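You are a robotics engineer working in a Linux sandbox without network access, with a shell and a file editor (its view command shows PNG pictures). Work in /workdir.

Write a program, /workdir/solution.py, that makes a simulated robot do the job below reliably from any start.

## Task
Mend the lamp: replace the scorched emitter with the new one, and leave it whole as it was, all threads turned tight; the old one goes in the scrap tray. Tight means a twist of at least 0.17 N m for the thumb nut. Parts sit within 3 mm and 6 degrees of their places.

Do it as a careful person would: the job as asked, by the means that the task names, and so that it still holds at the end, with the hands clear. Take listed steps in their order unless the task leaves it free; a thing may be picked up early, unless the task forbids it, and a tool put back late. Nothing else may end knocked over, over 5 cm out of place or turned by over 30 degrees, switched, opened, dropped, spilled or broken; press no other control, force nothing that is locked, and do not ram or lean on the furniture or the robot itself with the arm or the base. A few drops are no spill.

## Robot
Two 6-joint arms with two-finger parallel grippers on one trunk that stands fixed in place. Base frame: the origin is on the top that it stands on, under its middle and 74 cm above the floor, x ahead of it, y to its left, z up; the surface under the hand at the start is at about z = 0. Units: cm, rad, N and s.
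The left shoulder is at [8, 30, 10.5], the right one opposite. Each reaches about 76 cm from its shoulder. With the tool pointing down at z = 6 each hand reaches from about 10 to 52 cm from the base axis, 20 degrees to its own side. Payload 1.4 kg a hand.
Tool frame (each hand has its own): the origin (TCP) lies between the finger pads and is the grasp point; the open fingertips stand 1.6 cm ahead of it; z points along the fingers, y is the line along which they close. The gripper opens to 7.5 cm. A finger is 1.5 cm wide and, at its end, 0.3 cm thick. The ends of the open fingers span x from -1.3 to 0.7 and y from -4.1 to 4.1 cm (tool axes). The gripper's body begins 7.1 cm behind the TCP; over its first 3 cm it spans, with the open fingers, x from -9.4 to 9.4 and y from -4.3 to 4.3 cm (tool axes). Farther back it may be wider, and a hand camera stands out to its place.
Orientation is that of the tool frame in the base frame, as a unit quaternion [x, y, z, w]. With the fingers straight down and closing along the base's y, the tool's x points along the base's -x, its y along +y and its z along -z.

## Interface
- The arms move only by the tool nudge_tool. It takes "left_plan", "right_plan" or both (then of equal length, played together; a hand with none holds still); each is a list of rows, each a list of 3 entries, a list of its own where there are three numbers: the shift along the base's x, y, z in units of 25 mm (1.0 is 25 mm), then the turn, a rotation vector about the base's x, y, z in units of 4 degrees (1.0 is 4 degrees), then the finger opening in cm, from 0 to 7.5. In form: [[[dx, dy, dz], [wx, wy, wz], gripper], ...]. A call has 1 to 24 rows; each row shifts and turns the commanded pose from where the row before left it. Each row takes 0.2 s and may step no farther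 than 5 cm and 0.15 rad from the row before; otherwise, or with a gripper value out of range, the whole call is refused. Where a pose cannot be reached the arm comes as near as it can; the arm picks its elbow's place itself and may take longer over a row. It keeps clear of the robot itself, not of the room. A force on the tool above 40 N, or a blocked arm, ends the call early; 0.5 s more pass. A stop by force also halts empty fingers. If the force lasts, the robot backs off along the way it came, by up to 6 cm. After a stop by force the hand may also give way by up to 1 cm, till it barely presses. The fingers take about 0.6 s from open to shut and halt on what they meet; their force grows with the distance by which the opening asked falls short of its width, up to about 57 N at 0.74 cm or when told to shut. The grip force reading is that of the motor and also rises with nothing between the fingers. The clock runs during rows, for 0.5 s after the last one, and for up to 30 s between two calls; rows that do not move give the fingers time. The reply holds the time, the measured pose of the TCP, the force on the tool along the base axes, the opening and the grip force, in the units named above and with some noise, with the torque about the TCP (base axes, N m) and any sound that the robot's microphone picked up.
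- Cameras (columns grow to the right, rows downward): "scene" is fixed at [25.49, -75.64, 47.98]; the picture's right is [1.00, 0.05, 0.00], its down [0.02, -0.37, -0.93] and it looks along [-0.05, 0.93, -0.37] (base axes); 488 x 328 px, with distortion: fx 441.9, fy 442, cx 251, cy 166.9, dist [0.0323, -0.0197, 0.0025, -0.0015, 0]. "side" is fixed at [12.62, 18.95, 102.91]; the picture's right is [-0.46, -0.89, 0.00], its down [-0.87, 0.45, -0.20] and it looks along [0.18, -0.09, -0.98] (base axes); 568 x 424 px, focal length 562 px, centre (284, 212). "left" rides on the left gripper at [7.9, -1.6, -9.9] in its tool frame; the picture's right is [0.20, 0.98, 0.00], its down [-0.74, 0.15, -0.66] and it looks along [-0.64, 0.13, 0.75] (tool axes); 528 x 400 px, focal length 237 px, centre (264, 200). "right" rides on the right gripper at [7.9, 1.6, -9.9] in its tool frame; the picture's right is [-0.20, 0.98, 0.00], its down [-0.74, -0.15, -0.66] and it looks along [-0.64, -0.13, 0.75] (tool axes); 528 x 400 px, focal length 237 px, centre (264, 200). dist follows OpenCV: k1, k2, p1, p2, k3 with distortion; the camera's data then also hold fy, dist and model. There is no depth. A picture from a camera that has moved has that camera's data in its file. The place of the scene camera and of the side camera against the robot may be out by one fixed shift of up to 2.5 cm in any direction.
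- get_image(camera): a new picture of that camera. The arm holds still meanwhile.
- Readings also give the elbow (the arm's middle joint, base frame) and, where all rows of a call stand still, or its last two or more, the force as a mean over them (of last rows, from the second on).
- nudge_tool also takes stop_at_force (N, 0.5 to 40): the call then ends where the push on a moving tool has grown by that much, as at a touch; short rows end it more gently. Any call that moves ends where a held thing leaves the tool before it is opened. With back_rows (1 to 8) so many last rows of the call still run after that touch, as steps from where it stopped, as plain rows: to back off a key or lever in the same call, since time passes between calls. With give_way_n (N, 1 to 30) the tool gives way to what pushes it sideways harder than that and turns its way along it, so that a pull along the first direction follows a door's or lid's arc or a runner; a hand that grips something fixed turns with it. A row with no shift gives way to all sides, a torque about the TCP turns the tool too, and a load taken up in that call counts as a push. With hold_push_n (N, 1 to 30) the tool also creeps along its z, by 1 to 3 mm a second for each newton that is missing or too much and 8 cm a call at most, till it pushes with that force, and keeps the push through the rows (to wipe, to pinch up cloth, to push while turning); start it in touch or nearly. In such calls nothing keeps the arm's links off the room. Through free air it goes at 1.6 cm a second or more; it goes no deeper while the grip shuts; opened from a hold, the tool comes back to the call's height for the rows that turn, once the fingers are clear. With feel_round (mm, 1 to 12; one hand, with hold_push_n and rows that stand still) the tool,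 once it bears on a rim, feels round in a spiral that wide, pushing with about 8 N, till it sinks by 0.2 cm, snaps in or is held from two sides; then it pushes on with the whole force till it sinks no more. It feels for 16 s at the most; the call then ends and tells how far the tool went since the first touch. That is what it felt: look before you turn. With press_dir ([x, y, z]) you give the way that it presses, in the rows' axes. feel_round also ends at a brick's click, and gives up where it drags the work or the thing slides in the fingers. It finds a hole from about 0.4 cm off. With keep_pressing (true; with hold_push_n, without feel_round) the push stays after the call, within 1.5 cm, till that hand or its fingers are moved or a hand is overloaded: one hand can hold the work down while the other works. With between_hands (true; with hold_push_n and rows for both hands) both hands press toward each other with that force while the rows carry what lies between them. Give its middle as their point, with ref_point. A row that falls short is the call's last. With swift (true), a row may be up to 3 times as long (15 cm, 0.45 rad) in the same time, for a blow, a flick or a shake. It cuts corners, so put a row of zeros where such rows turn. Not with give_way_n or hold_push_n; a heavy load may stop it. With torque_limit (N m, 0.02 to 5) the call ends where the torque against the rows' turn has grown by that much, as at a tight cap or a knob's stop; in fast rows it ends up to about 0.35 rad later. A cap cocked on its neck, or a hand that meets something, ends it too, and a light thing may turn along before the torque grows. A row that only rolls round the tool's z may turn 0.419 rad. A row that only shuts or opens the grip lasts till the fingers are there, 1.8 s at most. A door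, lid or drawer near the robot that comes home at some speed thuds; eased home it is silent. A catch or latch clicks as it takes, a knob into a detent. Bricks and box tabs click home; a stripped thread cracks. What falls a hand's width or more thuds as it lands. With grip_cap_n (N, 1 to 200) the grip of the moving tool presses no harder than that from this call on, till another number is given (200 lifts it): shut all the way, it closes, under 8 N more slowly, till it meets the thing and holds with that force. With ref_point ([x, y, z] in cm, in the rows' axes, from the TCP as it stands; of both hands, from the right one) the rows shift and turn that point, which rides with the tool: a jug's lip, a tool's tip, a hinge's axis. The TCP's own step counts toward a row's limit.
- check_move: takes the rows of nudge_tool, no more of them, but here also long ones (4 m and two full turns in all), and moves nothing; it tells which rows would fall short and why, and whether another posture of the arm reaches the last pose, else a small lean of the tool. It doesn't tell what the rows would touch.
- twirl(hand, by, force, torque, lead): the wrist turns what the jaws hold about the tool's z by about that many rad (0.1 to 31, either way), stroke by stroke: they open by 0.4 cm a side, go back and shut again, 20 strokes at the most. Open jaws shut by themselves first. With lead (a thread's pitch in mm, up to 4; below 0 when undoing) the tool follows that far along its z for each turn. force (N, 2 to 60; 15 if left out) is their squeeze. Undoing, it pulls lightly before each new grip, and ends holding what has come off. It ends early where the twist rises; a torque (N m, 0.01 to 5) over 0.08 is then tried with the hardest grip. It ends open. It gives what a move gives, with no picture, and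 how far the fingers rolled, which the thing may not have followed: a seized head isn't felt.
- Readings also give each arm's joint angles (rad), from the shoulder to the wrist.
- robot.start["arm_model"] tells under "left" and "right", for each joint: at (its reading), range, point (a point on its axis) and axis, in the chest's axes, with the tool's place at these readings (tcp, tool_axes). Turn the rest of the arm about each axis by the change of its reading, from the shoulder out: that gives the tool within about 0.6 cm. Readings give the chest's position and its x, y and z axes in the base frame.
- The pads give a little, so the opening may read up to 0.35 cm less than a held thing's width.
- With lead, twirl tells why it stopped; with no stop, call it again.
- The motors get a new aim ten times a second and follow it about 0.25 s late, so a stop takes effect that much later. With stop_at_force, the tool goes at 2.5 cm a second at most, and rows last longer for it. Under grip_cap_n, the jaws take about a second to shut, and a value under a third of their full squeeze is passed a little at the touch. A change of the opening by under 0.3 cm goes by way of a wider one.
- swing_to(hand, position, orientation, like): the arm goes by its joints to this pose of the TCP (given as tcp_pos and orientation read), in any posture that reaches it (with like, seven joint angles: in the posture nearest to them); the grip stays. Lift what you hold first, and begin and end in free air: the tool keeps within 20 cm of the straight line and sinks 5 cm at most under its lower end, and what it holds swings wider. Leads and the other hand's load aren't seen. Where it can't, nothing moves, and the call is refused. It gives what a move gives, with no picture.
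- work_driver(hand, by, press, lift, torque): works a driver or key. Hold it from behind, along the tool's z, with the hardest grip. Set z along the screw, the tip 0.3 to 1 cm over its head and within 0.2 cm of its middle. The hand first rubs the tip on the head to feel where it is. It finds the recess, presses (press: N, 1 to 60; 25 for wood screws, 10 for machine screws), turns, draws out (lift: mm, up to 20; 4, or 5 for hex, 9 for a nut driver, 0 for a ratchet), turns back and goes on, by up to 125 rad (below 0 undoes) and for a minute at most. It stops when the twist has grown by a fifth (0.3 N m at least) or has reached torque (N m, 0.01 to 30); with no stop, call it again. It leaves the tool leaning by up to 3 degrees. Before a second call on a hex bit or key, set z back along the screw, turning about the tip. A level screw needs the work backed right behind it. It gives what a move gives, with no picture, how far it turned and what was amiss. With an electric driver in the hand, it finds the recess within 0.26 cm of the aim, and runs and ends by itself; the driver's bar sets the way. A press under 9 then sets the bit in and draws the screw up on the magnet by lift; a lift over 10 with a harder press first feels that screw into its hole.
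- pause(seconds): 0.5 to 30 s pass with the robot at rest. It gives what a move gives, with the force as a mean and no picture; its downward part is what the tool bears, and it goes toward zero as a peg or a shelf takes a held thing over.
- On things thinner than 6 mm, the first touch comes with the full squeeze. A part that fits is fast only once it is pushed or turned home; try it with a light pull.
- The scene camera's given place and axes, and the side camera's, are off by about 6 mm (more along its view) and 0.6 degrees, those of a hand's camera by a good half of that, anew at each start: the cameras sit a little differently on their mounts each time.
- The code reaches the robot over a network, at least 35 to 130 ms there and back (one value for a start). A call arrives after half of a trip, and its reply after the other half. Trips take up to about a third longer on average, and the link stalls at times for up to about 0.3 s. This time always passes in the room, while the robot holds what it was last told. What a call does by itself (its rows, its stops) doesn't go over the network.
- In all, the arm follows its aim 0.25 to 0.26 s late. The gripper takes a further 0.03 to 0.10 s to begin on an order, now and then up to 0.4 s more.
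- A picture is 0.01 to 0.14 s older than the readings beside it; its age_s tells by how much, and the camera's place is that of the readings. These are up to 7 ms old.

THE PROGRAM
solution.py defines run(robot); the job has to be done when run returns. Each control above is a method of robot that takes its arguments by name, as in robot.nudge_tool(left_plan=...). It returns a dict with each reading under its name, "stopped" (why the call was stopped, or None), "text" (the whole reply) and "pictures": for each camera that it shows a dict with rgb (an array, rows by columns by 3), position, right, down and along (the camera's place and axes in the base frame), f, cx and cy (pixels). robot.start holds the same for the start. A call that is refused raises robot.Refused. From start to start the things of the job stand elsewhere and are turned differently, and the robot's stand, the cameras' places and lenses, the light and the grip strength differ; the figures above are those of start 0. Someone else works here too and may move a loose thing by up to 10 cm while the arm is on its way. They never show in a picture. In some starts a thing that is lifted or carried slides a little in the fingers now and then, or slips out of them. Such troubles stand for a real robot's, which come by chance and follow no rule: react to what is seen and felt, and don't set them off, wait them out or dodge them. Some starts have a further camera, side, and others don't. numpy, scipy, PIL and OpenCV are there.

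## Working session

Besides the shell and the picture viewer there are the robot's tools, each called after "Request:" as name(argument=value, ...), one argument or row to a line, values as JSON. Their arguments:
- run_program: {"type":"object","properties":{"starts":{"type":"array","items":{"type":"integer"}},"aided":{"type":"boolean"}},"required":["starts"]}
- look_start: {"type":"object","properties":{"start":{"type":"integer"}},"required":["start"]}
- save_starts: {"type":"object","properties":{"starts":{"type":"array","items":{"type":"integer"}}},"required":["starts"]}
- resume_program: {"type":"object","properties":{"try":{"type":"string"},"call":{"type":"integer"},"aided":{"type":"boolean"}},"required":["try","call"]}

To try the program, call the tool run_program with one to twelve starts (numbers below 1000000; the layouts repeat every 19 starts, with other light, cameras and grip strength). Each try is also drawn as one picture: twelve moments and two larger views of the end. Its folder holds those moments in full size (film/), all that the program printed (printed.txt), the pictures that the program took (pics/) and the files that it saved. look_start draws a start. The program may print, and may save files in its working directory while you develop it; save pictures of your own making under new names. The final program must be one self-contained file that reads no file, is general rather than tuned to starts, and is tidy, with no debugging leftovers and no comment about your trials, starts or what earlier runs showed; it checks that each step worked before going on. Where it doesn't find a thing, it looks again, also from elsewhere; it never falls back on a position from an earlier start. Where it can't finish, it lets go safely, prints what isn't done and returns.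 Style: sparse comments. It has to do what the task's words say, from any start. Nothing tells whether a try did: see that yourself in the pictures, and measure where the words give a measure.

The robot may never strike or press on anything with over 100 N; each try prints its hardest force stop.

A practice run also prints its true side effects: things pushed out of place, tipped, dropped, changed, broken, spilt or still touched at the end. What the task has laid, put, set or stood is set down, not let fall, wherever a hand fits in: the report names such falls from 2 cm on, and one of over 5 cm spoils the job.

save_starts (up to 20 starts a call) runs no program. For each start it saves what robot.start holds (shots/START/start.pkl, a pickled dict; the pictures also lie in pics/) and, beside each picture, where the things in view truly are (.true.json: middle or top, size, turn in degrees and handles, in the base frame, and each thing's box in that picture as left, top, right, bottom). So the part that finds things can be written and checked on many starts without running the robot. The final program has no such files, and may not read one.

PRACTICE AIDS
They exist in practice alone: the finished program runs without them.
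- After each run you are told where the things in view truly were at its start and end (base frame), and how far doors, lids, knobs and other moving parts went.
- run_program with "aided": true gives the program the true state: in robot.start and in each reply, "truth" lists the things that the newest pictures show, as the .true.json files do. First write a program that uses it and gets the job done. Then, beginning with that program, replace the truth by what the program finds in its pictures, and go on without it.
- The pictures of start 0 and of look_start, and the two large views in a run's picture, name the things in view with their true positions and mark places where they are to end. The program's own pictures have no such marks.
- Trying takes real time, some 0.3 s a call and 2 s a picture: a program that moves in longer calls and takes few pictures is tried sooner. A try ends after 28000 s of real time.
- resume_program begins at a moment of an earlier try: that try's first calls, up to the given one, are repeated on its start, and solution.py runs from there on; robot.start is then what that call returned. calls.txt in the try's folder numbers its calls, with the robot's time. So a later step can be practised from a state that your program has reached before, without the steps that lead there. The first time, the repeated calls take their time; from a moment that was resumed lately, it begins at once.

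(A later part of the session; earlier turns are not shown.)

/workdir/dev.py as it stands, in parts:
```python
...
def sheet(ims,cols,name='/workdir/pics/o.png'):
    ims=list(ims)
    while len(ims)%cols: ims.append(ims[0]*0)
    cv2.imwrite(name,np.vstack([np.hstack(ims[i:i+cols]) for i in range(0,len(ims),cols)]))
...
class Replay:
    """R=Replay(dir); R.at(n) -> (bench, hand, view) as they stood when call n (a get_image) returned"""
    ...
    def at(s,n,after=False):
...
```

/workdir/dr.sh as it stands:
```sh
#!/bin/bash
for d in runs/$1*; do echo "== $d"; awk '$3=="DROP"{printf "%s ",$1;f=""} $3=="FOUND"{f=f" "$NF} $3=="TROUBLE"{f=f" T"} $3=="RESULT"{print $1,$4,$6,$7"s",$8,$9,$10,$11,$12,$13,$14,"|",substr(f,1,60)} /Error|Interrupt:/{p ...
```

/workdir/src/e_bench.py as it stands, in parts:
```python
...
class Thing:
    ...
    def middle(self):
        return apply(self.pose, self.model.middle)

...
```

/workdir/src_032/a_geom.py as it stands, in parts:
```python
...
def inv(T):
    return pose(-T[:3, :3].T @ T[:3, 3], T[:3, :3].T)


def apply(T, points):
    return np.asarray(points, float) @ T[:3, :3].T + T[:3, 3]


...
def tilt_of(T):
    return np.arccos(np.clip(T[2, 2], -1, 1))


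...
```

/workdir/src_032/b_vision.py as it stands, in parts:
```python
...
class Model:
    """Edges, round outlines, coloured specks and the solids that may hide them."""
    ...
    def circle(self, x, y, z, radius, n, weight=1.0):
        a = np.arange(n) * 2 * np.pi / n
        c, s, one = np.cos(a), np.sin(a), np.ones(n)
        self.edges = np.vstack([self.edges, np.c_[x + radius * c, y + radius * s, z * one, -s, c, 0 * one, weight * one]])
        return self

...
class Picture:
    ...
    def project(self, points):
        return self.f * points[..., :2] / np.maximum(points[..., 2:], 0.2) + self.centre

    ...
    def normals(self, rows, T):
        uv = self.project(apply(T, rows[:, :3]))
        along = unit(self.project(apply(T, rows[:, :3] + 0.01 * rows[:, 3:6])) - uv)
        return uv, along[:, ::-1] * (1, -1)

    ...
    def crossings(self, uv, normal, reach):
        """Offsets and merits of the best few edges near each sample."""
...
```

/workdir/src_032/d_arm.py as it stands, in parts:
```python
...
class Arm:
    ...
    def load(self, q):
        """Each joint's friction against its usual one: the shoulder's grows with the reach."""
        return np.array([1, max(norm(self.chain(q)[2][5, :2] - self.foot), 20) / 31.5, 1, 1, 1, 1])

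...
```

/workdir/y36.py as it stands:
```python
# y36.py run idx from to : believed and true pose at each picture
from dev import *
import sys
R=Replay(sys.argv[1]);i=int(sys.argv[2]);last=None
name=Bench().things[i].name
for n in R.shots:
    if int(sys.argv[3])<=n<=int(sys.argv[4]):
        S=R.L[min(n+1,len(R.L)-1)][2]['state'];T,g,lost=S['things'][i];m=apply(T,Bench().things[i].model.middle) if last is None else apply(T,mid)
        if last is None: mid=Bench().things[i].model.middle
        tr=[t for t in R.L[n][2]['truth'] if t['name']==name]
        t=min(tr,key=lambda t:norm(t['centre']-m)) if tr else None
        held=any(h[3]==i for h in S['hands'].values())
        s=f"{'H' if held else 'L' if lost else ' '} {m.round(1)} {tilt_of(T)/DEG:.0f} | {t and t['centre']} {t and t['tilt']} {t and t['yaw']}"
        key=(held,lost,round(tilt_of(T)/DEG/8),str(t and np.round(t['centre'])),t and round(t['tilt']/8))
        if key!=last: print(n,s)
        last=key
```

Request:
run_program(
  starts=[300,301,302,303,304,305,306,307,308,309],
  aided=true,
)

```text
start 300: the program ran to its end; ended at 1197 s after 546 calls; force stops 0; side effects: none; picture: runs/033_start300/film.png
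truly, at the start (base frame, cm): new emitter middle [21.4, -9.8, 0.6], turned -14.0 degrees; window frame middle [33.8, -10.5, 6.7], turned -90.0 degrees; thumb nut middle [33.8, -7.1, 7.9], turned -90.0 degrees; thumb nut middle [33.8, -13.9, 7.9], turned -90.0 degrees; scorched emitter middle [33.8, -10.5, 5.6], turned -90.0 degrees; lamp scrap top [26.6, -25.8, 0.4], turned 173.0 degrees; scrap tray middle [26.6, -25.8, 1.5], turned 173.0 degrees; leaflet middle [53.1, -2.2, 13.3], turned -80.0 degrees; check valve middle [31.4, -69.5, 1.5], turned -90.0 degrees
truly, at the end (base frame, cm): new emitter middle [40.5, -35.0, 0.6], turned 145.0 degrees; window frame middle [26.7, -46.9, 0.5], turned -143.0 degrees; thumb nut middle [21.9, -5.2, 0.8], turned 64.0 degrees; thumb nut middle [40.3, -24.8, 0.8], turned 65.0 degrees; scorched emitter middle [26.3, -25.9, 1.0], turned -93.0 degrees; lamp scrap top [26.6, -25.8, 0.4], turned 172.0 degrees; scrap tray middle [26.6, -25.8, 1.5], turned 172.0 degrees; leaflet middle [53.1, -2.2, 13.3], turned -80.0 degrees

start 301: the program ran to its end; ended at 1236 s after 569 calls; force stops 0; side effects: none; picture: runs/033_start301/film.png
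truly, at the start (base frame, cm): new emitter middle [35.4, -3.4, 0.6], turned -17.0 degrees; window frame middle [28.8, -5.5, 6.7], turned -90.0 degrees; thumb nut middle [28.8, -2.1, 7.9], turned -90.0 degrees; thumb nut middle [28.8, -8.9, 7.9], turned -90.0 degrees; scorched emitter middle [28.8, -5.5, 5.6], turned -90.0 degrees; lamp scrap top [34.5, -24.7, 0.4], turned -162.0 degrees; scrap tray middle [34.5, -24.7, 1.5], turned -162.0 degrees; dosing tip middle [35.8, -60.3, 2.6], turned -90.0 degrees; leaflet middle [58.6, -0.4, 13.3], turned -103.0 degrees; tip board middle [35.8, -64.5, 0.9], turned -90.0 degrees
truly, at the end (base frame, cm): new emitter middle [38.7, -48.0, 0.6], turned -107.0 degrees; window frame middle [26.7, -41.9, 0.5], turned 46.0 degrees; thumb nut middle [18.4, -4.3, 0.8], turned -101.0 degrees; thumb nut middle [18.5, -12.2, 0.8], turned 153.0 degrees; scorched emitter middle [33.9, -25.1, 1.0], turned -105.0 degrees; lamp scrap top [34.5, -24.7, 0.4], turned -162.0 degrees; scrap tray middle [34.5, -24.7, 1.5], turned -162.0 degrees; leaflet middle [58.6, -0.4, 13.3], turned -103.0 degrees

start 302: the program ran to its end; ended at 1082 s after 545 calls; force stops 0; side effects: none; picture: runs/033_start302/film.png
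truly, at the start (base frame, cm): new emitter middle [42.2, 15.2, 0.6], turned -5.0 degrees; window frame middle [33.8, 19.5, 6.7], turned -90.0 degrees; thumb nut middle [33.8, 22.9, 7.9], turned -90.0 degrees; thumb nut middle [33.8, 16.1, 7.9], turned -90.0 degrees; scorched emitter middle [33.8, 19.5, 5.6], turned -90.0 degrees; lamp scrap top [34.8, -9.5, 0.4], turned -90.0 degrees; dosing tip middle [40.8, -35.3, 2.6], turned -90.0 degrees; dosing tip middle [40.8, -39.5, 2.6], turned -90.0 degrees; check valve middle [30.8, -34.5, 1.5], turned -90.0 degrees; tip board middle [40.8, -39.5, 0.9], turned -90.0 degrees; check valve middle [31.4, -39.5, 1.5], turned -90.0 degrees; dosing tip middle [40.8, -43.7, 2.6], turned -90.0 degrees; check valve middle [30.8, -44.5, 1.5], turned -90.0 degrees; leaflet middle [63.5, 27.6, 13.3], turned -96.0 degrees; scrap tray middle [34.8, -9.5, 1.5], turned -90.0 degrees; leaflet middle [62.7, -62.5, 13.3], turned -90.0 degrees
truly, at the end (base frame, cm): new emitter middle [30.6, 43.8, 0.6], turned -101.0 degrees; window frame middle [14.2, 2.0, 0.5], turned 83.0 degrees; thumb nut middle [32.7, 33.4, 0.8], turned 83.0 degrees; thumb nut middle [24.2, 3.8, 0.8], turned 142.0 degrees; scorched emitter middle [34.4, -9.1, 1.0], turned -78.0 degrees; lamp scrap top [34.8, -9.5, 0.4], turned -90.0 degrees; check valve middle [31.4, -39.5, 1.5], turned -90.0 degrees; check valve middle [30.8, -34.5, 1.5], turned -90.0 degrees; check valve middle [30.8, -44.5, 1.5], turned -90.0 degrees; scrap tray middle [34.8, -9.5, 1.5], turned -90.0 degrees; dosing tip middle [40.8, -39.5, 2.6], turned -90.0 degrees; dosing tip middle [40.8, -35.3, 2.6], turned -90.0 degrees; dosing tip middle [40.8, -43.7, 2.6], turned -90.0 degrees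; tip board middle [40.8, -39.5, 0.9], turned -90.0 degrees; leaflet middle [62.7, -62.5, 13.3], turned -90.0 degrees

start 303: the program ran to its end; ended at 1081 s after 495 calls; force stops 0; side effects: none; picture: runs/033_start303/film.png
truly, at the start (base frame, cm): new emitter middle [23.4, -16.1, 0.6], turned 137.0 degrees; window frame middle [28.8, -5.5, 6.7], turned -90.0 degrees; thumb nut middle [28.8, -2.1, 7.9], turned -90.0 degrees; thumb nut middle [28.8, -8.9, 7.9], turned -90.0 degrees; scorched emitter middle [28.8, -5.5, 5.6], turned -90.0 degrees; lamp scrap top [35.7, -22.6, 0.4], turned -14.0 degrees; scrap tray middle [35.7, -22.6, 1.5], turned -14.0 degrees; leaflet middle [54.3, -0.8, 13.3], turned -88.0 degrees; dosing tip middle [35.8, -60.3, 2.6], turned -90.0 degrees; check valve middle [25.8, -59.5, 1.5], turned -90.0 degrees; dosing tip middle [35.8, -64.5, 2.6], turned -90.0 degrees; tip board middle [35.8, -64.5, 0.9], turned -90.0 degrees; check valve middle [26.4, -64.5, 1.5], turned -90.0 degrees; dosing tip middle [35.8, -68.7, 2.6], turned -90.0 degrees
truly, at the end (base frame, cm): new emitter middle [22.0, -21.8, 0.6], turned 26.0 degrees; window frame middle [14.2, 5.7, 0.5], turned -78.0 degrees; thumb nut middle [8.8, -11.3, 1.2], turned -59.0 degrees; thumb nut middle [17.9, -6.0, 0.8], turned 166.0 degrees; scorched emitter middle [35.8, -22.6, 1.0], turned -115.0 degrees; scrap tray middle [35.7, -22.6, 1.5], turned -14.0 degrees; leaflet middle [54.3, -0.8, 13.3], turned -88.0 degrees

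start 304: the program ran to its end; ended at 1502 s after 456 calls; force stops 0; side effects: none; picture: runs/033_start304/film.png
truly, at the start (base frame, cm): new emitter middle [20.9, 11.8, 0.6], turned 94.0 degrees; window frame middle [33.8, 19.5, 6.7], turned -90.0 degrees; thumb nut middle [33.8, 22.9, 7.9], turned -90.0 degrees; thumb nut middle [33.8, 16.1, 7.9], turned -90.0 degrees; scorched emitter middle [33.8, 19.5, 5.6], turned -90.0 degrees; lamp scrap top [34.8, -9.5, 0.4], turned -90.0 degrees; dosing tip middle [40.8, -35.3, 2.6], turned -90.0 degrees; dosing tip middle [40.8, -39.5, 2.6], turned -90.0 degrees; check valve middle [30.8, -34.5, 1.5], turned -90.0 degrees; tip board middle [40.8, -39.5, 0.9], turned -90.0 degrees; check valve middle [31.4, -39.5, 1.5], turned -90.0 degrees; dosing tip middle [40.8, -43.7, 2.6], turned -90.0 degrees; check valve middle [30.8, -44.5, 1.5], turned -90.0 degrees; leaflet middle [62.5, 28.1, 13.3], turned -74.0 degrees; scrap tray middle [34.8, -9.5, 1.5], turned -90.0 degrees; leaflet middle [62.7, -62.5, 13.3], turned -90.0 degrees
truly, at the end (base frame, cm): new emitter middle [32.4, 19.4, 6.8], turned -29.0 degrees; window frame middle [14.9, 0.6, 0.5], turned -97.0 degrees; thumb nut middle [22.7, 20.1, 0.8], turned 58.0 degrees; scorched emitter middle [34.9, -9.1, 1.0], turned -78.0 degrees; lamp scrap top [34.8, -9.5, 0.4], turned -90.0 degrees; check valve middle [31.4, -39.5, 1.5], turned -90.0 degrees; check valve middle [30.8, -34.5, 1.5], turned -90.0 degrees; check valve middle [30.8, -44.5, 1.5], turned -90.0 degrees; dosing tip middle [40.8, -39.5, 2.6], turned -90.0 degrees; dosing tip middle [40.8, -35.3, 2.6], turned -90.0 degrees; dosing tip middle [40.8, -43.7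, 2.6], turned -90.0 degrees; tip board middle [40.8, -39.5, 0.9], turned -90.0 degrees; scrap tray middle [34.8, -9.5, 1.5], turned -90.0 degrees; leaflet middle [62.5, 28.1, 13.3], turned -74.0 degrees; leaflet middle [62.7, -62.5, 13.3], turned -90.0 degrees
FAILED n f
    if Logged.t>LIMIT: raise KeyboardInterrupt('too long')
                       ^^^^^^^^^^^^^^^^^^^^^^^^^^^^^^^^^^^
KeyboardInterrupt: too long

start 305: the program ran to its end; ended at 1174 s after 540 calls; force stops 0; side effects: none; picture: runs/033_start305/film.png
truly, at the start (base frame, cm): new emitter middle [34.2, -22.4, 0.6], turned 10.0 degrees; window frame middle [33.8, -10.5, 6.7], turned -90.0 degrees; thumb nut middle [33.8, -7.1, 7.9], turned -90.0 degrees; thumb nut middle [33.8, -13.9, 7.9], turned -90.0 degrees; scorched emitter middle [33.8, -10.5, 5.6], turned -90.0 degrees; lamp scrap top [33.6, -35.7, 0.4], turned -64.0 degrees; scrap tray middle [33.6, -35.7, 1.5], turned -64.0 degrees; leaflet middle [55.6, -2.7, 13.3], turned -73.0 degrees; dosing tip middle [40.8, -65.3, 2.6], turned -90.0 degrees; check valve middle [30.8, -64.5, 1.5], turned -90.0 degrees; dosing tip middle [40.8, -69.5, 2.6], turned -90.0 degrees; tip board middle [40.8, -69.5, 0.9], turned -90.0 degrees
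truly, at the end (base frame, cm):

start 306: the program ran to its end; ended at 1500 s after 581 calls; force stops 0; side effects: none; picture: runs/033_start306/film.png
truly, at the start (base frame, cm): new emitter middle [29.1, 5.1, 0.6], turned 160.0 degrees; window frame middle [28.8, -5.5, 6.7], turned -90.0 degrees; thumb nut middle [28.8, -2.1, 7.9], turned -90.0 degrees; thumb nut middle [28.8, -8.9, 7.9], turned -90.0 degrees; scorched emitter middle [28.8, -5.5, 5.6], turned -90.0 degrees; lamp scrap top [35.4, -24.6, 0.4], turned -7.0 degrees; scrap tray middle [35.4, -24.6, 1.5], turned -7.0 degrees; leaflet middle [54.6, 6.9, 13.3], turned -79.0 degrees; check valve middle [25.8, -59.5, 1.5], turned -90.0 degrees; dosing tip middle [35.8, -64.5, 2.6], turned -90.0 degrees; tip board middle [35.8, -64.5, 0.9], turned -90.0 degrees; check valve middle [26.4, -64.5, 1.5], turned -90.0 degrees; dosing tip middle [35.8, -68.7, 2.6], turned -90.0 degrees; check valve middle [25.8, -69.5, 1.5], turned -90.0 degrees
truly, at the end (base frame, cm): new emitter middle [22.8, -21.6, 0.6], turned -77.0 degrees; window frame middle [29.3, -41.3, 0.5], turned 180.0 degrees; thumb nut middle [16.8, -3.8, 0.8], turned 30.0 degrees; thumb nut middle [16.8, -12.0, 0.8], turned 64.0 degrees; scorched emitter middle [35.8, -25.5, 1.0], turned -121.0 degrees; lamp scrap top [36.2, -26.0, 0.4], turned -10.0 degrees; scrap tray middle [36.2, -26.0, 1.5], turned -10.0 degrees; leaflet middle [54.6, 6.9, 13.3], turned -79.0 degrees
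FAILED n f
    if Logged.t>LIMIT: raise KeyboardInterrupt('too long')
                       ^^^^^^^^^^^^^^^^^^^^^^^^^^^^^^^^^^^
KeyboardInterrupt: too long

start 307: the program ran to its end; ended at 1508 s after 490 calls; force stops 0; side effects: dose tip0 tipped; dose tip1 tipped; dose tip2 tipped; dose tip1 was pushed out of place; dose tip0 was pushed out of place; dose board was pushed out of place; picture: runs/033_start307/film.png
truly, at the start (base frame, cm): new emitter middle [13.8, -13.4, 0.6], turned 50.0 degrees; window frame middle [28.8, -5.5, 6.7], turned -90.0 degrees; thumb nut middle [28.8, -2.1, 7.9], turned -90.0 degrees; thumb nut middle [28.8, -8.9, 7.9], turned -90.0 degrees; scorched emitter middle [28.8, -5.5, 5.6], turned -90.0 degrees; lamp scrap top [36.3, -19.2, 0.4], turned 24.0 degrees; scrap tray middle [36.3, -19.2, 1.5], turned 24.0 degrees; leaflet middle [59.7, -5.3, 13.3], turned -94.0 degrees; check valve middle [25.8, -59.5, 1.5], turned -90.0 degrees
truly, at the end (base frame, cm): new emitter middle [13.6, 3.3, 0.6], turned 77.0 degrees; window frame middle [32.8, -38.8, 4.6], turned -119.0 degrees; thumb nut middle [17.5, -4.6, 0.9], turned 10.0 degrees; thumb nut middle [26.1, -16.0, 0.8], turned 38.0 degrees; scorched emitter middle [36.3, -19.1, 1.0], turned -83.0 degrees; lamp scrap top [36.3, -19.2, 0.4], turned 24.0 degrees; tip board middle [24.3, -5.5, 5.1], turned 10.0 degrees; dosing tip middle [15.2, -3.1, 0.3], turned 130.0 degrees; dosing tip middle [18.4, -7.7, 0.3], turned -115.0 degrees; dosing tip middle [29.2, 24.1, 0.3], turned 6.0 degrees; scrap tray middle [36.3, -19.2, 1.5], turned 24.0 degrees; leaflet middle [59.7, -5.3, 13.3], turned -94.0 degrees
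FAILED n f
    if Logged.t>LIMIT: raise KeyboardInterrupt('too long')
                       ^^^^^^^^^^^^^^^^^^^^^^^^^^^^^^^^^^^
KeyboardInterrupt: too long

start 308: the program ran to its end; ended at 1234 s after 603 calls; force stops 0; side effects: none; picture: runs/033_start308/film.png
truly, at the start (base frame, cm): new emitter middle [24.4, 18.5, 0.6], turned 164.0 degrees; window frame middle [33.8, 19.5, 6.7], turned -90.0 degrees; thumb nut middle [33.8, 22.9, 7.9], turned -90.0 degrees; thumb nut middle [33.8, 16.1, 7.9], turned -90.0 degrees; scorched emitter middle [33.8, 19.5, 5.6], turned -90.0 degrees; lamp scrap top [34.8, -9.5, 0.4], turned -90.0 degrees; dosing tip middle [40.8, -35.3, 2.6], turned -90.0 degrees; dosing tip middle [40.8, -39.5, 2.6], turned -90.0 degrees; check valve middle [30.8, -34.5, 1.5], turned -90.0 degrees; tip board middle [40.8, -39.5, 0.9], turned -90.0 degrees; leaflet middle [55.3, 33.4, 13.3], turned -99.0 degrees; check valve middle [31.4, -39.5, 1.5], turned -90.0 degrees; dosing tip middle [40.8, -43.7, 2.6], turned -90.0 degrees; check valve middle [30.8, -44.5, 1.5], turned -90.0 degrees; scrap tray middle [34.8, -9.5, 1.5], turned -90.0 degrees; leaflet middle [62.7, -62.5, 13.3], turned -90.0 degrees
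truly, at the end (base frame, cm):

start 309: the program ran to its end; ended at 1215 s after 538 calls; force stops 0; side effects: none; picture: runs/033_start309/film.png
truly, at the start (base frame, cm): new emitter middle [18.1, -2.8, 0.6], turned 142.0 degrees; window frame middle [28.8, -5.5, 6.7], turned -90.0 degrees; thumb nut middle [28.8, -2.1, 7.9], turned -90.0 degrees; thumb nut middle [28.8, -8.9, 7.9], turned -90.0 degrees; scorched emitter middle [28.8, -5.5, 5.6], turned -90.0 degrees; lamp scrap top [32.8, -22.8, 0.4], turned -99.0 degrees; scrap tray middle [32.8, -22.8, 1.5], turned -99.0 degrees; leaflet middle [57.0, -7.2, 13.3], turned -77.0 degrees; tip board middle [35.8, -64.5, 0.9], turned -90.0 degrees; check valve middle [26.4, -64.5, 1.5], turned -90.0 degrees
truly, at the end (base frame, cm): new emitter middle [6.7, -12.1, 0.6], turned -143.0 degrees; window frame middle [32.4, -37.8, 0.5], turned -171.0 degrees; thumb nut middle [18.1, -2.4, 0.8], turned 37.0 degrees; thumb nut middle [18.0, -10.5, 0.8], turned -116.0 degrees; scorched emitter middle [32.6, -22.8, 1.0], turned -87.0 degrees; lamp scrap top [32.8, -22.8, 0.4], turned -99.0 degrees; scrap tray middle [32.8, -22.8, 1.5], turned -99.0 degrees; leaflet middle [57.0, -7.2, 13.3], turned -77.0 degrees
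```

```bash
cd /workdir && ./dr.sh 033; grep -l BUG runs/033*/out.txt; grep -c shove runs/033*/out.txt | tr '\n' ' '
```

```text
== runs/033_start300
148 171 ok emitter 67s | 11
182 194 ok emitter 44s | 10
198 228 ok emitter 66s | 12
232 294 ok emitter 158s | 180 65 90
298 326 ok emitter 58s | 36
343 376 ok frame 68s | 8
380 393 ok frame 39s | 5
397 407 ok frame 25s | 0
411 424 ok frame 25s | 0
428 480 ok frame 107s | 175 0
498 510 ok nut 25s | 0
530 540 ok nut 18s | 0
== runs/033_start301
149 172 ok emitter 65s | 21
186 209 ok emitter 40s | 0
213 227 ok emitter 48s | 16
231 290 ok emitter 105s | 180 0
293 305 ok emitter 25s | 0
323 334 ok frame 28s | 0
338 369 ok frame 61s | 51
373 404 ok frame 73s | 9
408 432 ok frame 92s | 10 0 0
436 455 ok frame 55s | 0 0
475 505 ok nut 53s | 90
523 563 ok nut 60s | 90
== runs/033_start302
152 171 ok emitter 62s | 12
186 196 ok emitter 27s | 0
200 244 ok emitter 72s | 180
248 261 ok emitter 36s | 13
265 277 ok emitter 24s | 0
300 356 ok frame 118s | 156 0
360 370 ok frame 22s | 0
374 390 ok frame 36s | 9
394 422 ok frame 48s | 0
426 439 ok frame 24s | 0
457 469 ok nut 24s | 0
488 539 ok nut 85s | 180 0
== runs/033_start303
148 168 ok emitter 42s | 0
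185 199 ok emitter 34s | 0
203 216 ok emitter 48s | 11
220 232 ok emitter 40s | 9
236 283 ok emitter 87s | 167
300 315 ok frame 38s | 23
319 341 ok frame 57s | 0 0
345 362 ok frame 33s | 0
366 387 ok frame 76s | 59 11
391 407 ok frame 41s | 5
424 460 FAIL nut 63s there is no clear way | 180 T T
472 489 ok nut 28s | 0
== runs/033_start304
153 171 ok emitter 48s | 180
184 228 ok emitter 82s | 180
232 244 ok emitter 28s | 0
248 KeyboardInterrupt: too long
== runs/033_start305
146 165 ok emitter 43s | 0
178 192 ok emitter 43s | 8
196 206 ok emitter 24s | 0
210 227 ok emitter 50s | 38
231 260 ok emitter 49s | 0
277 321 ok frame 86s | 134 0
325 365 ok frame 94s | 136 0
369 423 ok frame 154s | 145 175 5
427 459 ok frame 73s | 0 0
463 476 ok frame 35s | 9
495 507 ok nut 24s | 0
524 534 ok nut 20s | 0
== runs/033_start306
145 178 ok emitter 87s | 8 T
190 202 ok emitter 29s | 0
206 234 ok emitter 72s | 48
238 281 ok emitter 72s | 180
285 295 ok emitter 22s | 0
314 365 ok frame 107s | 158 0
369 382 ok frame 40s | 41
386 418 ok frame 88s | 134 0
422 471 ok frame 114s | 156 0
475 571 ok frame 411s | 90 0 0 0 0 0
KeyboardInterrupt: too long
== runs/033_start307
153 170 ok emitter 45s | 180
181 191 ok emitter 20s | 0
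195 207 ok emitter 46s | 14
211 225 ok emitter 46s | 13
229 241 ok emitter 37s | 10
262 304 ok frame 118s | 143 144 0
308 349 ok frame 115s | 151 0
354 KeyboardInterrupt: too long
== runs/033_start308
151 173 ok emitter 68s | 10
186 243 ok emitter 96s | 180
247 263 ok emitter 45s | 34
267 308 ok emitter 94s | 0 0 0
312 326 ok emitter 35s | 9
365 377 ok frame 22s | 0
381 399 ok frame 54s | 0 0
403 413 ok frame 22s | 0
417 430 ok frame 37s | 11
434 462 ok frame 75s | 33 T 35
482 526 ok nut 66s | 180
545 597 ok nut 81s | 180 0
== runs/033_start309
159 183 ok emitter 49s | 0
195 209 ok emitter 45s | 11
213 244 ok emitter 75s | 14
248 336 FAIL emitter 199s there is no clear way | 180 180 T T
352 367 ok frame 40s | 21
371 391 ok frame 74s | 3 0
395 407 ok frame 34s | 0
411 440 ok frame 73s | 90 0
444 475 ok frame 62s | 41
492 502 ok nut 21s | 0
521 532 ok nut 22s | 0
runs/033_start300/out.txt:0 runs/033_start301/out.txt:3 runs/033_start302/out.txt:0 runs/033_start303/out.txt:2 runs/033_start304/out.txt:0 runs/033_start305/out.txt:4 runs/033_start306/out.txt:4 runs/033_start307/out.txt:0 runs/033_start308/out.txt:3 runs/033_start309/out.txt:1 
```

```bash
cd /workdir && python y36.py 033_start307 2 300 400 | head -20;  awk '$1>=308 && $1<=360 && $3!="judge"' runs/033_start307/out.txt | cut -c1-150 | head -32; echo; python y36.py 033_start304 4 246 460 | head -8; awk '$1>=248 && $3!="judge"' runs/033_start304/out.txt | cut -c1-150 | head -20
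```

```text
301   [ 35.  -32.7   0.5] 0 | [34.8, -32.6, 0.5] 180 60.0
304 H [ 35.  -32.6   1.7] 0 | [34.8, -32.6, 1.8] 180 60.0
309   [ 39.5 -10.8   2.6] 151 | [39.1, -11.1, 2.7] 29 49.0
323 H [ 39.2 -10.9   3.8] 150 | [38.8, -11.1, 3.8] 30 49.0
325 H [ 35.1 -36.4   7. ] 111 | [33.8, -37.7, 7.4] 88 51.0
330   [28.  -7.3  5.5] 0 | [32.8, -38.8, 4.6] 90 -119.0
332   [52.1  4.   2.2] 90 | [32.8, -38.8, 4.6] 90 -119.0
334   [25.4 -3.6  2. ] 68 | [32.8, -38.8, 4.6] 90 -119.0
336 L [25.4 -3.6  2. ] 68 | [32.8, -38.8, 4.6] 90 -119.0
338   [ 36.2 -63.2   0.5] 0 | [32.8, -38.8, 4.6] 90 -119.0
349 H [ 35.8 -62.8   2. ] 1 | [32.8, -38.8, 4.6] 90 -119.0
355   [27.7 -0.7 11.5] 84 | [32.8, -38.8, 4.6] 90 -119.0
360 L [53.  12.3  2.2] 90 | [32.8, -38.8, 4.6] 90 -119.0
371   [27.3 -4.6  5.7] 129 | [32.8, -38.8, 4.6] 90 -119.0
373   [26.8 -4.5  5.1] 132 | [32.8, -38.8, 4.6] 90 -119.0
377 L [ 51.8 -19.8   0.5] 0 | [32.8, -38.8, 4.6] 90 -119.0
379   [ 49.3 -18.8   1.1] 40 | [32.8, -38.8, 4.6] 90 -119.0
381 L [ 49.3 -18.8   1.1] 40 | [32.8, -38.8, 4.6] 90 -119.0
383   [35.5 -0.   0.5] 0 | [32.8, -38.8, 4.6] 90 -119.0
387 L [35.5 -0.   0.5] 0 | [32.8, -38.8, 4.6] 90 -119.0
308 744 DROP window frame [30.59 -8.22 10.5 ]
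311 753 confirm True [ 39.34 -11.08   2.59] 151 2 [(0.81, 129), (0.82, 148)]
313 763 confirm True [ 39.34 -11.08   2.59] 151 3 [(0.81, 129), (0.82, 148), (0.78, 130)]
313 763 FOUND window frame [ 39.5  -10.89   3.03] -40 151
313 763 grip window frame 1.9 1.4 [ 38.92 -11.58   3.91] 0.87 0.72
319 778 at [ 0.22  0.04 -0.24 -1.32 -0.4  -0.86]
321 780 closed 4.31 4.3799999999999955
323 782 held [-0.02 -0.42  0.5 ] 110.1
323 782 aside window frame [ 34. -38.   0.]
325 787 taken 7 121
326 790 down -0.36 0.5
327 792 down -0.45 1.0
332 804 confirm False [52.07  3.95  2.19] 90 2 [(0.42, 69)]
334 813 confirm False [25.37 -3.6   2.03] 68 3 [(0.56, 53), (0.58, 63)]
336 822 confirm False [25.37 -3.6   2.03] 68 4 [(0.56, 53), (0.58, 63)]
340 844 confirm True [ 36.2  -63.19   0.49] 0 2 [(0.54, 87), (0.44, 74)]
340 844 FOUND window frame [ 36.2  -63.19  -0.02] 1 0
340 844 grip window frame 0.16 1.4 [ 36.2  -63.22   1.83] -1.56 0.06
346 856 at [-0.06  0.07 -0.12 -0.08 -0.   -0.15]
347 857 closed 4.31 4.380000000000024
349 859 held [-0.03 -0.18  0.26] 2.4
349 859 RESULT ok window frame 115
352 869 SAYS ['heard: thud']
354 871 DROP window frame [28.32 -4.6  10.35]
358 884 confirm False [53.01 12.28  2.19] 90 2 [(0.34, 50)]
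360 894 confirm False [53.01 12.28  2.19] 90 3 [(0.34, 50)]

249   [33.6 18.7  7.6] 80 | [32.3, 19.4, 6.8] 90 -27.0
251   [33.3 19.1  6.8] 90 | [32.3, 19.4, 6.8] 90 -27.0
256 L [33.3 18.9  6.8] 90 | [32.3, 19.4, 6.8] 90 -27.0
260   [33.6 19.7  6.8] 64 | [32.3, 19.4, 6.8] 90 -27.0
262   [33.6 20.   6.4] 117 | [32.3, 19.4, 6.8] 90 -27.0
264 L [33.6 20.   6.4] 117 | [32.3, 19.4, 6.8] 90 -27.0
266   [33.2 17.8  6.6] 56 | [32.3, 19.4, 6.8] 90 -27.0
268   [33.6 19.3  7.7] 108 | [32.3, 19.4, 6.8] 90 -27.0
248 547 DROP new emitter [34.62 20.05 10.44]
251 554 confirm False [33.32 19.07  6.79] 90 2 [(0.44, 49), (0.46, 58)]
253 565 confirm False [33.34 18.93  6.79] 90 3 [(0.44, 49), (0.46, 58), (0.47, 65)]
256 581 confirm False [33.34 18.92  6.79] 90 4 [(0.44, 49), (0.46, 58), (0.47, 65), (0.51, 57)]
262 616 confirm False [33.59 20.01  6.44] 117 2 [(0.79, 64)]
264 624 confirm False [33.59 20.01  6.44] 117 3 [(0.79, 64)]
268 642 confirm False [33.61 19.31  7.65] 108 2 [(0.6, 54)]
270 650 confirm False [33.98 19.5   7.64] 49 3 [(0.57, 22), (0.68, 58)]
272 662 confirm False [33.98 19.5   7.64] 49 4 [(0.57, 22), (0.68, 58)]
276 683 confirm False [33.87 17.71  6.74] 116 2 [(0.76, 58)]
278 694 confirm False [33.43 19.28  7.97] 123 3 [(0.68, 61)]
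285 725 confirm False [33.16 17.43  6.03] 57 2 [(0.79, 59)]
287 734 confirm False [33.16 17.43  6.03] 57 3 [(0.79, 59)]
291 753 confirm False [39.71 19.85  3.5 ] 55 2 [(0.69, 56)]
293 763 confirm False [39.71 19.85  3.5 ] 55 3 [(0.69, 56)]
299 786 confirm False [32.94 19.36  6.99] 90 2 [(0.59, 71)]
301 798 confirm False [32.94 19.36  6.99] 90 3 [(0.59, 71)]
309 836 confirm False [34.24 19.56  6.87] 112 2 [(0.74, 66), (0.6, 48)]
311 846 confirm False [34.24 19.56  6.87] 112 3 [(0.74, 66), (0.6, 48)]
313 861 confirm False [34.24 19.56  6.87] 112 4 [(0.74, 66), (0.6, 48)]
```

```bash
cd /workdir && python y36.py 033_start303 5 420 461 | head -20;  awk '$1>=424 && $1<=461 && $3!="judge"' runs/033_start303/out.txt | cut -c1-150 | head -32; echo; python y36.py 033_start309 4 246 337 | head -20; awk '$1>=248 && $1<337 && $3!="judge"' runs/033_start309/out.txt | cut -c1-150 | head -40
```

```text
420 H [18.5 -4.4  2.3] 1 | [18.5, -4.3, 2.1] 1 25.0
425   [29.8  7.2  0.7] 180 | [29.4, 7.0, 0.8] 180 -59.0
453 H [29.2  7.2  2.7] 178 | [29.4, 7.1, 2.2] 180 -59.0
455 H [  7.5 -12.4   4.1] 88 | [8.2, -11.9, 3.9] 103 -49.0
459   [  8.7 -11.6   1.2] 90 | [8.8, -11.3, 1.2] 90 -59.0
424 957 DROP thumb nut [26.51 -2.32 10.62]
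427 964 confirm True [29.47  7.    0.71] 180 2 [(0.65, 75), (0.66, 76)]
427 964 FOUND thumb nut [29.47  7.    1.45] 61 180
427 964 grip thumb nut 2.62 1.4 [28.88  6.53  1.84] 0.67 0.84
437 980 at [ 0.15 -0.01 -0.43 -0.47  0.2   0.97]
441 983 grip thumb nut 2.71 1.4 [28.61  7.25  1.88] -0.12 0.78
449 993 at [-0.03  0.08 -0.13 -0.17  0.61  0.66]
451 996 closed 2.26 2.460000000000065
453 998 held [-0.62 -0.01  0.83] 133.7
453 998 aside thumb nut [  8. -12.   0.]
455 1008 taken 1 21
456 1011 down 0.15 0.5
459 1014 grip thumb nut 0.83 1.4 [  7.85 -12.08   2.01] 0.54 0.84
459 1014 TROUBLE there is no clear way
460 1020 grip thumb nut 1.16 1.4 [  7.89 -12.06   2.05] -2.6 0.6
460 1020 TROUBLE there is no clear way
460 1020 RESULT FAIL thumb nut 63 there is no clear way
461 1029 grip thumb nut 0.09 1.4 [ 15.99 -12.29   1.79] 1.23 0.0

249   [20.7 -3.8  0.6] 180 | [20.9, -3.9, 0.6] 180 -32.0
259 H [20.6 -3.8  2. ] 180 | [20.8, -4.1, 1.8] 179 -32.0
261 H [16.  -2.2  3.1] 179 | [16.3, -2.7, 3.1] 178 96.0
265   [16.  -2.6  0.6] 180 | [16.2, -3.0, 0.6] 180 96.0
274 H [15.7 -3.   1.4] 170 | [15.7, -3.6, 1.6] 179 96.0
276 H [  6.5 -11.8   4.8] 91 | [7.0, -11.7, 4.6] 102 53.0
280   [  7.  -11.3   2. ] 90 | [7.2, -11.5, 2.0] 90 -142.0
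287 H [  7.  -11.    3.3] 86 | [7.3, -11.2, 3.0] 91 64.0
290 H [13.8 -2.9  3.4] 12 | [14.1, -3.3, 2.9] 164 75.0
294 L [14.3 -1.2  0.6] 180 | [14.5, -1.9, 0.6] 180 75.0
296   [14.5 -1.8  0.6] 180 | [14.5, -1.9, 0.6] 180 75.0
309 H [14.1 -1.9  1.3] 172 | [14.3, -2.5, 1.3] 178 75.0
312 H [  6.3 -12.    4.7] 91 | [7.0, -12.0, 4.4] 99 22.0
316   [  6.8 -11.9   2. ] 90 | [7.2, -12.0, 2.0] 90 -142.0
328 H [  7.2 -11.7   3.7] 90 | [7.5, -12.3, 3.3] 90 -67.0
331 H [  6.2 -11.9   3.6] 8 | [6.7, -12.1, 3.2] 7 -142.0
335   [  6.3 -11.9   0.6] 0 | [6.7, -12.1, 0.6] 0 -143.0
248 566 DROP new emitter [26.62 -4.01 10.04]
251 572 confirm True [20.69 -3.82  0.6 ] 180 2 [(0.83, 79), (0.62, 78)]
251 572 FOUND new emitter [20.69 -3.82  1.2 ] -123 180
251 572 grip new emitter 2.88 1.4 [20.5  -3.7   1.92] -0.57 0.3
255 583 at [ 0.05  0.03 -0.14 -0.11  0.27  0.11]
257 586 closed 3.56 3.599999999999982
259 588 held [ 0.01 -0.16  0.75] 163.1
259 588 aside new emitter [16. -2.  0.]
261 594 taken 0 45
262 597 down 0.15 0.5
265 600 grip new emitter 2.29 1.4 [16.05 -3.31  1.74] 1.68 0.84
271 607 at [-0.08 -0.01 -0.05  0.18  0.34  0.32]
272 609 closed 3.49 3.6000000000000068
274 611 held [-0.14 -0.19  0.01] 122.2
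274 611 aside new emitter [  6. -12.   0.]
276 620 taken 0 45
277 623 down 0.31 0.5
280 626 grip new emitter 1.03 1.4 [  7.49 -10.89   3.22] 0.65 0.54
284 632 at [ 0.06  0.05  0.06 -0.25  1.19 -0.18]
285 633 closed 3.56 3.600000000000012
287 635 held [-0.01  0.28  0.29] 57.2
287 635 aside new emitter [14. -2.  0.]
290 646 taken 0 45
291 649 down 0.45 0.5
298 683 confirm True [14.45 -1.79  0.6 ] 180 2 [(0.77, 93), (0.67, 86)]
298 683 FOUND new emitter [14.45 -1.79  1.2 ] -16 180
298 683 grip new emitter 2.29 1.4 [14.25 -2.52  1.74] 1.3 0.84
305 698 at [ 0.04 -0.05 -0.13  0.09  0.73  0.15]
307 701 closed 3.56 3.600000000000012
309 703 held [ 0.1  -0.23  0.34] 124.0
309 703 aside new emitter [  6. -12.   0.]
312 717 taken 0 45
313 720 down 0.32 0.5
316 723 grip new emitter 0.67 1.4 [  6.2  -12.38   3.1 ] 0.67 0.9
325 742 at [-0.08 -0.04 -0.08 -0.44 -0.48 -0.62]
326 744 closed 3.56 3.6000000000000068
328 746 held [-0.    0.21  0.16] 38.0
328 746 aside new emitter [  6. -12.   0.]
331 756 taken 0 45
332 759 down 0.38 0.5
```

```bash
cd /workdir && cat > y53.py <<'E'
from dev import *
import sys,glob
out=[]
for d in sorted(glob.glob('runs/03[0-3]*')):
    drops=[int(l.split()[0]) for l in open(d+'/out.txt') if ' DROP window' in l]
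    if not drops: continue
    L=load(d,pics=False)
    def tilt(rng):
        for n in rng:
            if n<len(L) and L[n][0]=='get_image':
                for t in L[n][2].get('truth',[]):
                    if t['name']=='window frame': return t['tilt']
    for n in drops: out.append((tilt(range(n-4,0,-1)),tilt(range(n+1,n+20))))
print([(b if a<90 else 180-b) for a,b in out if a is not None and b is not None])
E
python y53.py; awk '$1>=475 && $3!="judge"' runs/033_start306/out.txt | cut -c1-150 | head -40;python y36.py 033_start306 2 474 581 | head -20
cat > y54.py <<'E'
from dev import *
ims=[]
for run,ns in (('033_start307',(299,301,304)),('033_start307',(253,255,258)),('033_start300',(474,476,480)),('033_start300',(334,336,339))):
    R=Replay(run)
    for n in ns:
        n=min(R.shots,key=lambda s:abs(s-n));b,h,v=R.at(n,True)
        c=v.project(apply(v.world,b.frame.middle())).astype(int);c=np.clip(c,(65,70),(528-65,330))
        im=cv2.resize(np.clip(v.rgb,0,255).astype(np.uint8)[c[1]-70:c[1]+70,c[0]-65:c[0]+65,::-1],None,fx=2,fy=2,interpolation=cv2.INTER_CUBIC)
        t=[t['tilt'] for t in R.L[n][2]['truth'] if t['name']=='window frame'];cv2.putText(im,f'{n} {t}',(3,14),0,.5,(0,255,255));ims.append(im)
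sheet(ims,6)
E
python y54.py
```

```text
[160, 180, 0, 180, 180, 0, 180, 180, 38, 0, 141, 35, 0, 11, 180, 8, 0, 180, 180, 9, 174, 180, 180, 8, 180, 50, 9, 12, 0, 157, 0, 7, 0, 0, 24, 180, 0, 59, 6, 46, 44, 36, 180, 10, 158, 40, 48, 24, 90, 37, 151, 90, 0, 0, 180, 11, 33, 159, 0, 0, 90, 41]
475 1069 DROP window frame [ 31.1  -10.99  10.21]
478 1078 confirm False [ 30.02 -16.67   4.6 ] 90 2 [(0.69, 78)]
480 1088 confirm False [ 30.02 -16.67   4.6 ] 90 3 [(0.69, 78), (0.54, 68)]
483 1103 confirm False [ 30.02 -16.67   4.6 ] 90 4 [(0.69, 78), (0.54, 68)]
487 1124 confirm False [ 31.78 -18.76   4.27] 116 2 [(0.63, 30), (0.85, 76)]
489 1134 confirm False [ 31.78 -18.76   4.27] 116 3 [(0.63, 30), (0.85, 76)]
492 1146 confirm False [ 31.78 -18.76   4.27] 116 4 [(0.63, 30), (0.85, 76)]
497 1170 confirm True [ 30.08 -16.93   4.6 ] 90 2 [(0.6, 73), (0.66, 99)]
497 1170 FOUND window frame [ 29.61 -16.75   4.6 ] -111 90
497 1170 grip window frame 1.57 1.4 [ 30.18 -16.97   5.91] -0.36 0.0
502 1196 confirm False [ 35.93 -63.6    0.49] 0 2 [(0.54, 74), (0.47, 84)]
505 1207 confirm False [ 35.93 -63.6    0.49] 0 3 [(0.54, 74), (0.47, 84), (0.41, 73)]
508 1219 confirm False [ 35.93 -63.6    0.49] 0 4 [(0.54, 74), (0.47, 84), (0.41, 73), (0.42, 76)]
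513 1242 confirm False [ 29.94 -16.82   4.6 ] 90 2 [(0.7, 103)]
515 1251 confirm False [ 29.94 -16.82   4.6 ] 90 3 [(0.7, 103)]
522 1279 confirm False [ 31.47 -19.59   4.15] 66 2 [(0.77, 70)]
524 1287 confirm False [ 31.47 -19.59   4.15] 66 3 [(0.77, 70), (0.7, 70)]
526 1298 confirm False [ 31.47 -19.59   4.15] 66 4 [(0.77, 70), (0.7, 70)]
530 1315 confirm False [ 35.55 -16.73   0.49] 0 2 [(0.71, 124)]
532 1325 confirm True [ 35.55 -16.73   0.49] 0 3 [(0.71, 124), (0.75, 114)]
535 1339 confirm True [ 35.47 -16.56   0.49] 0 4 [(0.71, 124), (0.75, 114), (0.75, 135)]
535 1339 FOUND window frame [ 35.47 -16.56  -0.02] -98 0
535 1339 shove window frame [ 35.47 -16.56   0.49] [ 28.44 -16.8    1.95] 2.11 0.5 [ 3.9  -0.05  0.  ]
543 1376 confirm True [ 38.05 -16.71   0.49] 0 2 [(0.74, 105), (0.64, 126)]
543 1376 FOUND window frame [ 38.05 -16.71  -0.02] -96 0
543 1376 shove window frame [ 38.05 -16.71   0.49] [ 44.32 -16.79   1.95] 1.73 0.0 [-3.9   0.05  0.  ]
551 1410 confirm True [ 35.98 -16.56   0.49] 0 2 [(0.73, 126), (0.67, 126)]
551 1410 FOUND window frame [ 35.98 -16.56  -0.02] -93 0
551 1410 shove window frame [ 35.98 -16.56   0.49] [ 42.1  -14.12   1.95] -1.24 0.0 [-3.62 -1.44  0.  ]
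557 1439 confirm True [ 33.76 -16.48   0.49] 0 2 [(0.76, 115), (0.72, 127)]
557 1439 FOUND window frame [ 33.76 -16.48  -0.02] -98 0
557 1439 shove window frame [ 33.76 -16.48   0.49] [ 40.09 -16.57   1.95] 1.12 0.0 [-9.9   0.14  0.  ]
564 1467 confirm True [ 26.1  -15.92   0.49] 0 2 [(0.73, 142), (0.69, 134)]
564 1467 FOUND window frame [ 26.1  -15.92  -0.02] -101 0
564 1467 grip window frame 0.25 0.7 [ 23.75 -15.46   1.8 ] -0.19 0.0
568 1477 at [-0.03  0.05 -0.04 -0.03 -0.11  1.03]
569 1478 closed 4.34 4.379999999999992
571 1480 held [-0.01 -2.41  0.29] 0.2
571 1480 RESULT ok window frame 411
571 1480 aside window frame [ 30. -42.   0.]
476   [ 30.  -16.7   4.6] 90 | [29.2, -16.2, 4.6] 90 142.0
483 L [ 30.  -16.7   4.6] 90 | [29.2, -16.2, 4.6] 90 142.0
485   [ 34.1 -16.7   3. ] 122 | [29.2, -16.2, 4.6] 90 142.0
487   [ 31.8 -18.8   4.3] 116 | [29.1, -16.2, 4.6] 90 -11.0
492 L [ 31.8 -18.8   4.3] 116 | [29.2, -16.2, 4.6] 90 160.0
495   [ 27.6 -16.2   3.6] 113 | [29.2, -16.2, 4.6] 90 160.0
497   [ 30.1 -16.9   4.6] 90 | [29.2, -16.2, 4.6] 90 160.0
499   [ 36.  -63.7   0.5] 0 | [29.2, -16.2, 4.6] 90 160.0
508 L [ 35.9 -63.6   0.5] 0 | [29.2, -16.2, 4.6] 90 160.0
511   [ 29.9 -16.8   4.6] 90 | [29.2, -16.2, 4.6] 90 160.0
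515 L [ 29.9 -16.8   4.6] 90 | [29.2, -16.2, 4.6] 90 160.0
520   [ 31.5 -19.8   3.9] 66 | [29.2, -16.2, 4.6] 90 160.0
522   [ 31.5 -19.6   4.1] 66 | [28.9, -16.3, 4.7] 92 29.0
524   [ 31.5 -19.6   4.1] 66 | [29.1, -16.3, 4.6] 90 -19.0
526 L [ 31.5 -19.6   4.1] 66 | [29.1, -16.3, 4.6] 90 -19.0
528   [ 34.5 -18.6   2.8] 128 | [29.1, -16.3, 4.6] 90 -19.0
530   [ 35.5 -16.7   0.5] 0 | [34.6, -16.1, 0.5] 0 173.0
540   [ 36.5 -18.    3.5] 39 | [37.1, -16.0, 0.5] 0 176.0
543   [ 38.1 -16.7   0.5] 0 | [37.1, -16.0, 0.5] 0 176.0
547 L [ 34.  -16.5   0.5] 0 | [35.0, -15.9, 0.5] 0 178.0
```

View /workdir/pics/o.png

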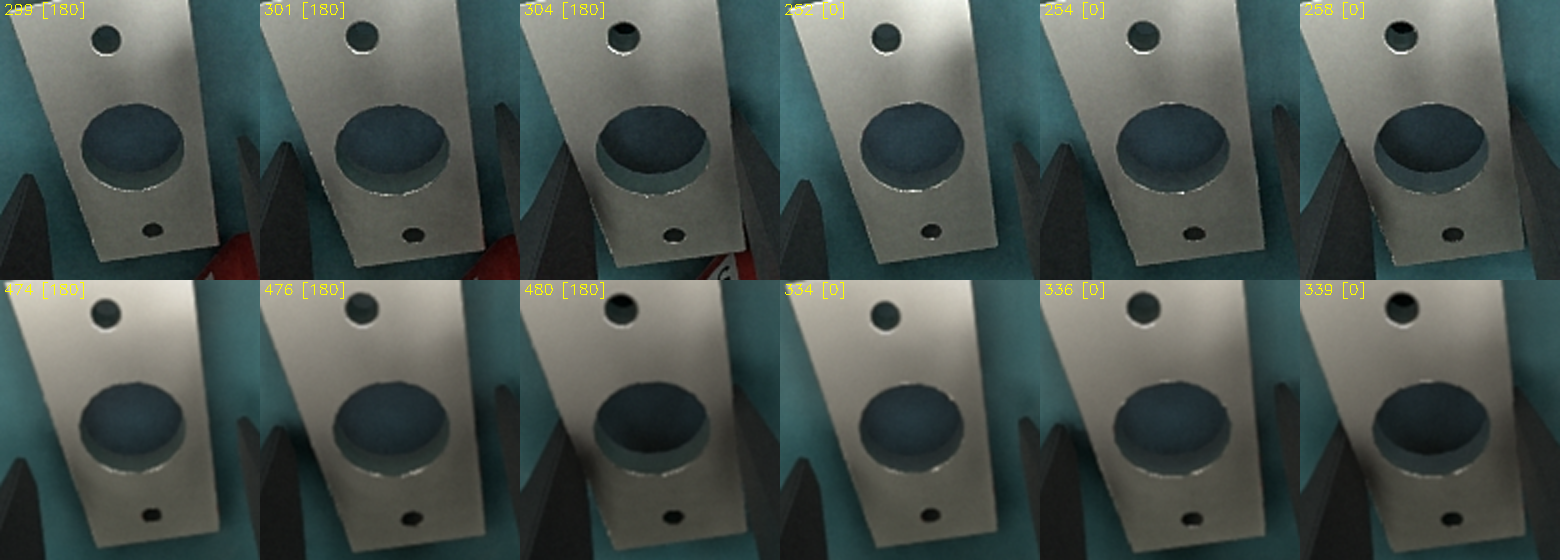

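```bash
cd /workdir && cat > y55.py <<'E'
from dev import *
import glob
np.set_printoptions(precision=3,suppress=True,legacy='1.25',linewidth=170)
def samp(v,P): return cv2.remap(v.rgb,v.project(P).astype(np.float32)[None],None,cv2.INTER_LINEAR)[0]
rows=[]
for d in sorted(glob.glob('runs/033*')):
    R=Replay(d[5:]);prev=-9
    for n in R.shots:
        S=R.L[min(n+1,len(R.L)-1)][2]['state']
        if not S or not any(h[3]==2 for h in S['hands'].values()): continue
        t=[t['tilt'] for t in R.L[n][2]['truth'] if t['name']=='window frame']
        if not t or 15<t[0]<165: continue
        b,h,v=R.at(n,True);g=b.frame.grip
        if tilt_of(g)<2.8: continue
        T=h.mount@inv(g);eye=inv(T)[:3,3];a0=np.arctan2(-eye[1],-eye[0])
        m=Model().circle(0,0,1.0,1.52,72);rw=m.edges
        uv,nn=v.normals(rw,T);wh,me=v.crossings(uv,nn,2.5)
        per=((v.project(apply(T,Model().circle(0,0,1.0,1.62,72).edges[:,:3]))-uv)*nn).sum(1)/.1
        ang=np.arange(72)*2*np.pi/72-a0;dr=wh[:,0]/per
        side=abs(np.sin(ang))>.8;near=np.cos(ang)<-.7
        A=a0+np.linspace(-.6,.6,15)
        wall=np.log(np.median(samp(v,apply(T,np.c_[1.5*np.cos(A),1.5*np.sin(A),0*A+.5])),0)+4)
        face=np.log(np.median(samp(v,apply(T,np.c_[2*np.cos(A),2*np.sin(A),0*A+1])),0)+4)
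        rows.append((d[-3:],n,t[0]>90,1.52+(np.median(dr[np.sin(ang)>.8])+np.median(dr[np.sin(ang)<-.8]))/2,wall[2]-wall[1]-face[2]+face[1],wall[0]-wall[1]-face[0]+face[1],np.exp(wall[1])))
    for up in (False,True):
        r=np.array([x[3:] for x in rows if x[0]==d[-3:] and x[2]==up])
        if len(r): print(d[-3:],up,len(r),'r',r[:,0].min().round(3),r[:,0].max().round(3),'blue',r[:,1].min().round(3),np.median(r[:,1]).round(3),r[:,1].max().round(3),'red',np.median(r[:,2]).round(3),np.median(r[:,3]).round())
E
python y55.py
```

```text
300 False 4 r 1.54 1.549 blue 0.099 0.12 0.133 red -0.199 50.0
300 True 4 r 1.541 1.546 blue -0.008 0.047 0.071 red -0.207 55.0
301 False 2 r 1.54 1.541 blue 0.122 0.122 0.123 red -0.187 67.0
301 True 8 r 1.513 1.561 blue -0.002 0.048 0.065 red -0.28 61.0
302 False 2 r 1.535 1.564 blue 0.117 0.119 0.121 red -0.369 49.0
302 True 8 r 1.534 1.562 blue 0.037 0.06 0.073 red -0.466 53.0
303 False 2 r 1.546 1.555 blue 0.125 0.127 0.129 red -0.217 76.0
303 True 5 r 1.53 1.554 blue -0.007 0.01 0.019 red -0.134 75.0
304 False 1 r 1.534 1.534 blue 0.154 0.154 0.154 red -0.378 49.0
305 False 5 r 1.527 1.567 blue 0.101 0.116 0.138 red -0.21 57.0
305 True 3 r 1.54 1.558 blue 0.012 0.039 0.052 red -0.286 53.0
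306 False 4 r 1.527 1.548 blue 0.104 0.128 0.149 red -0.188 70.0
306 True 3 r 1.543 1.551 blue 0.044 0.051 0.056 red -0.193 75.0
307 False 2 r 1.54 1.547 blue 0.131 0.139 0.148 red -0.22 62.0
307 True 1 r 1.548 1.548 blue 0.062 0.062 0.062 red -0.242 68.0
308 False 4 r 1.536 1.56 blue 0.113 0.128 0.15 red -0.358 49.0
308 True 3 r 1.538 1.552 blue 0.044 0.055 0.068 red -0.305 51.0
309 False 2 r 1.54 1.543 blue 0.125 0.126 0.127 red -0.214 61.0
309 True 5 r 1.524 1.547 blue 0.001 0.05 0.077 red -0.288 61.0
```

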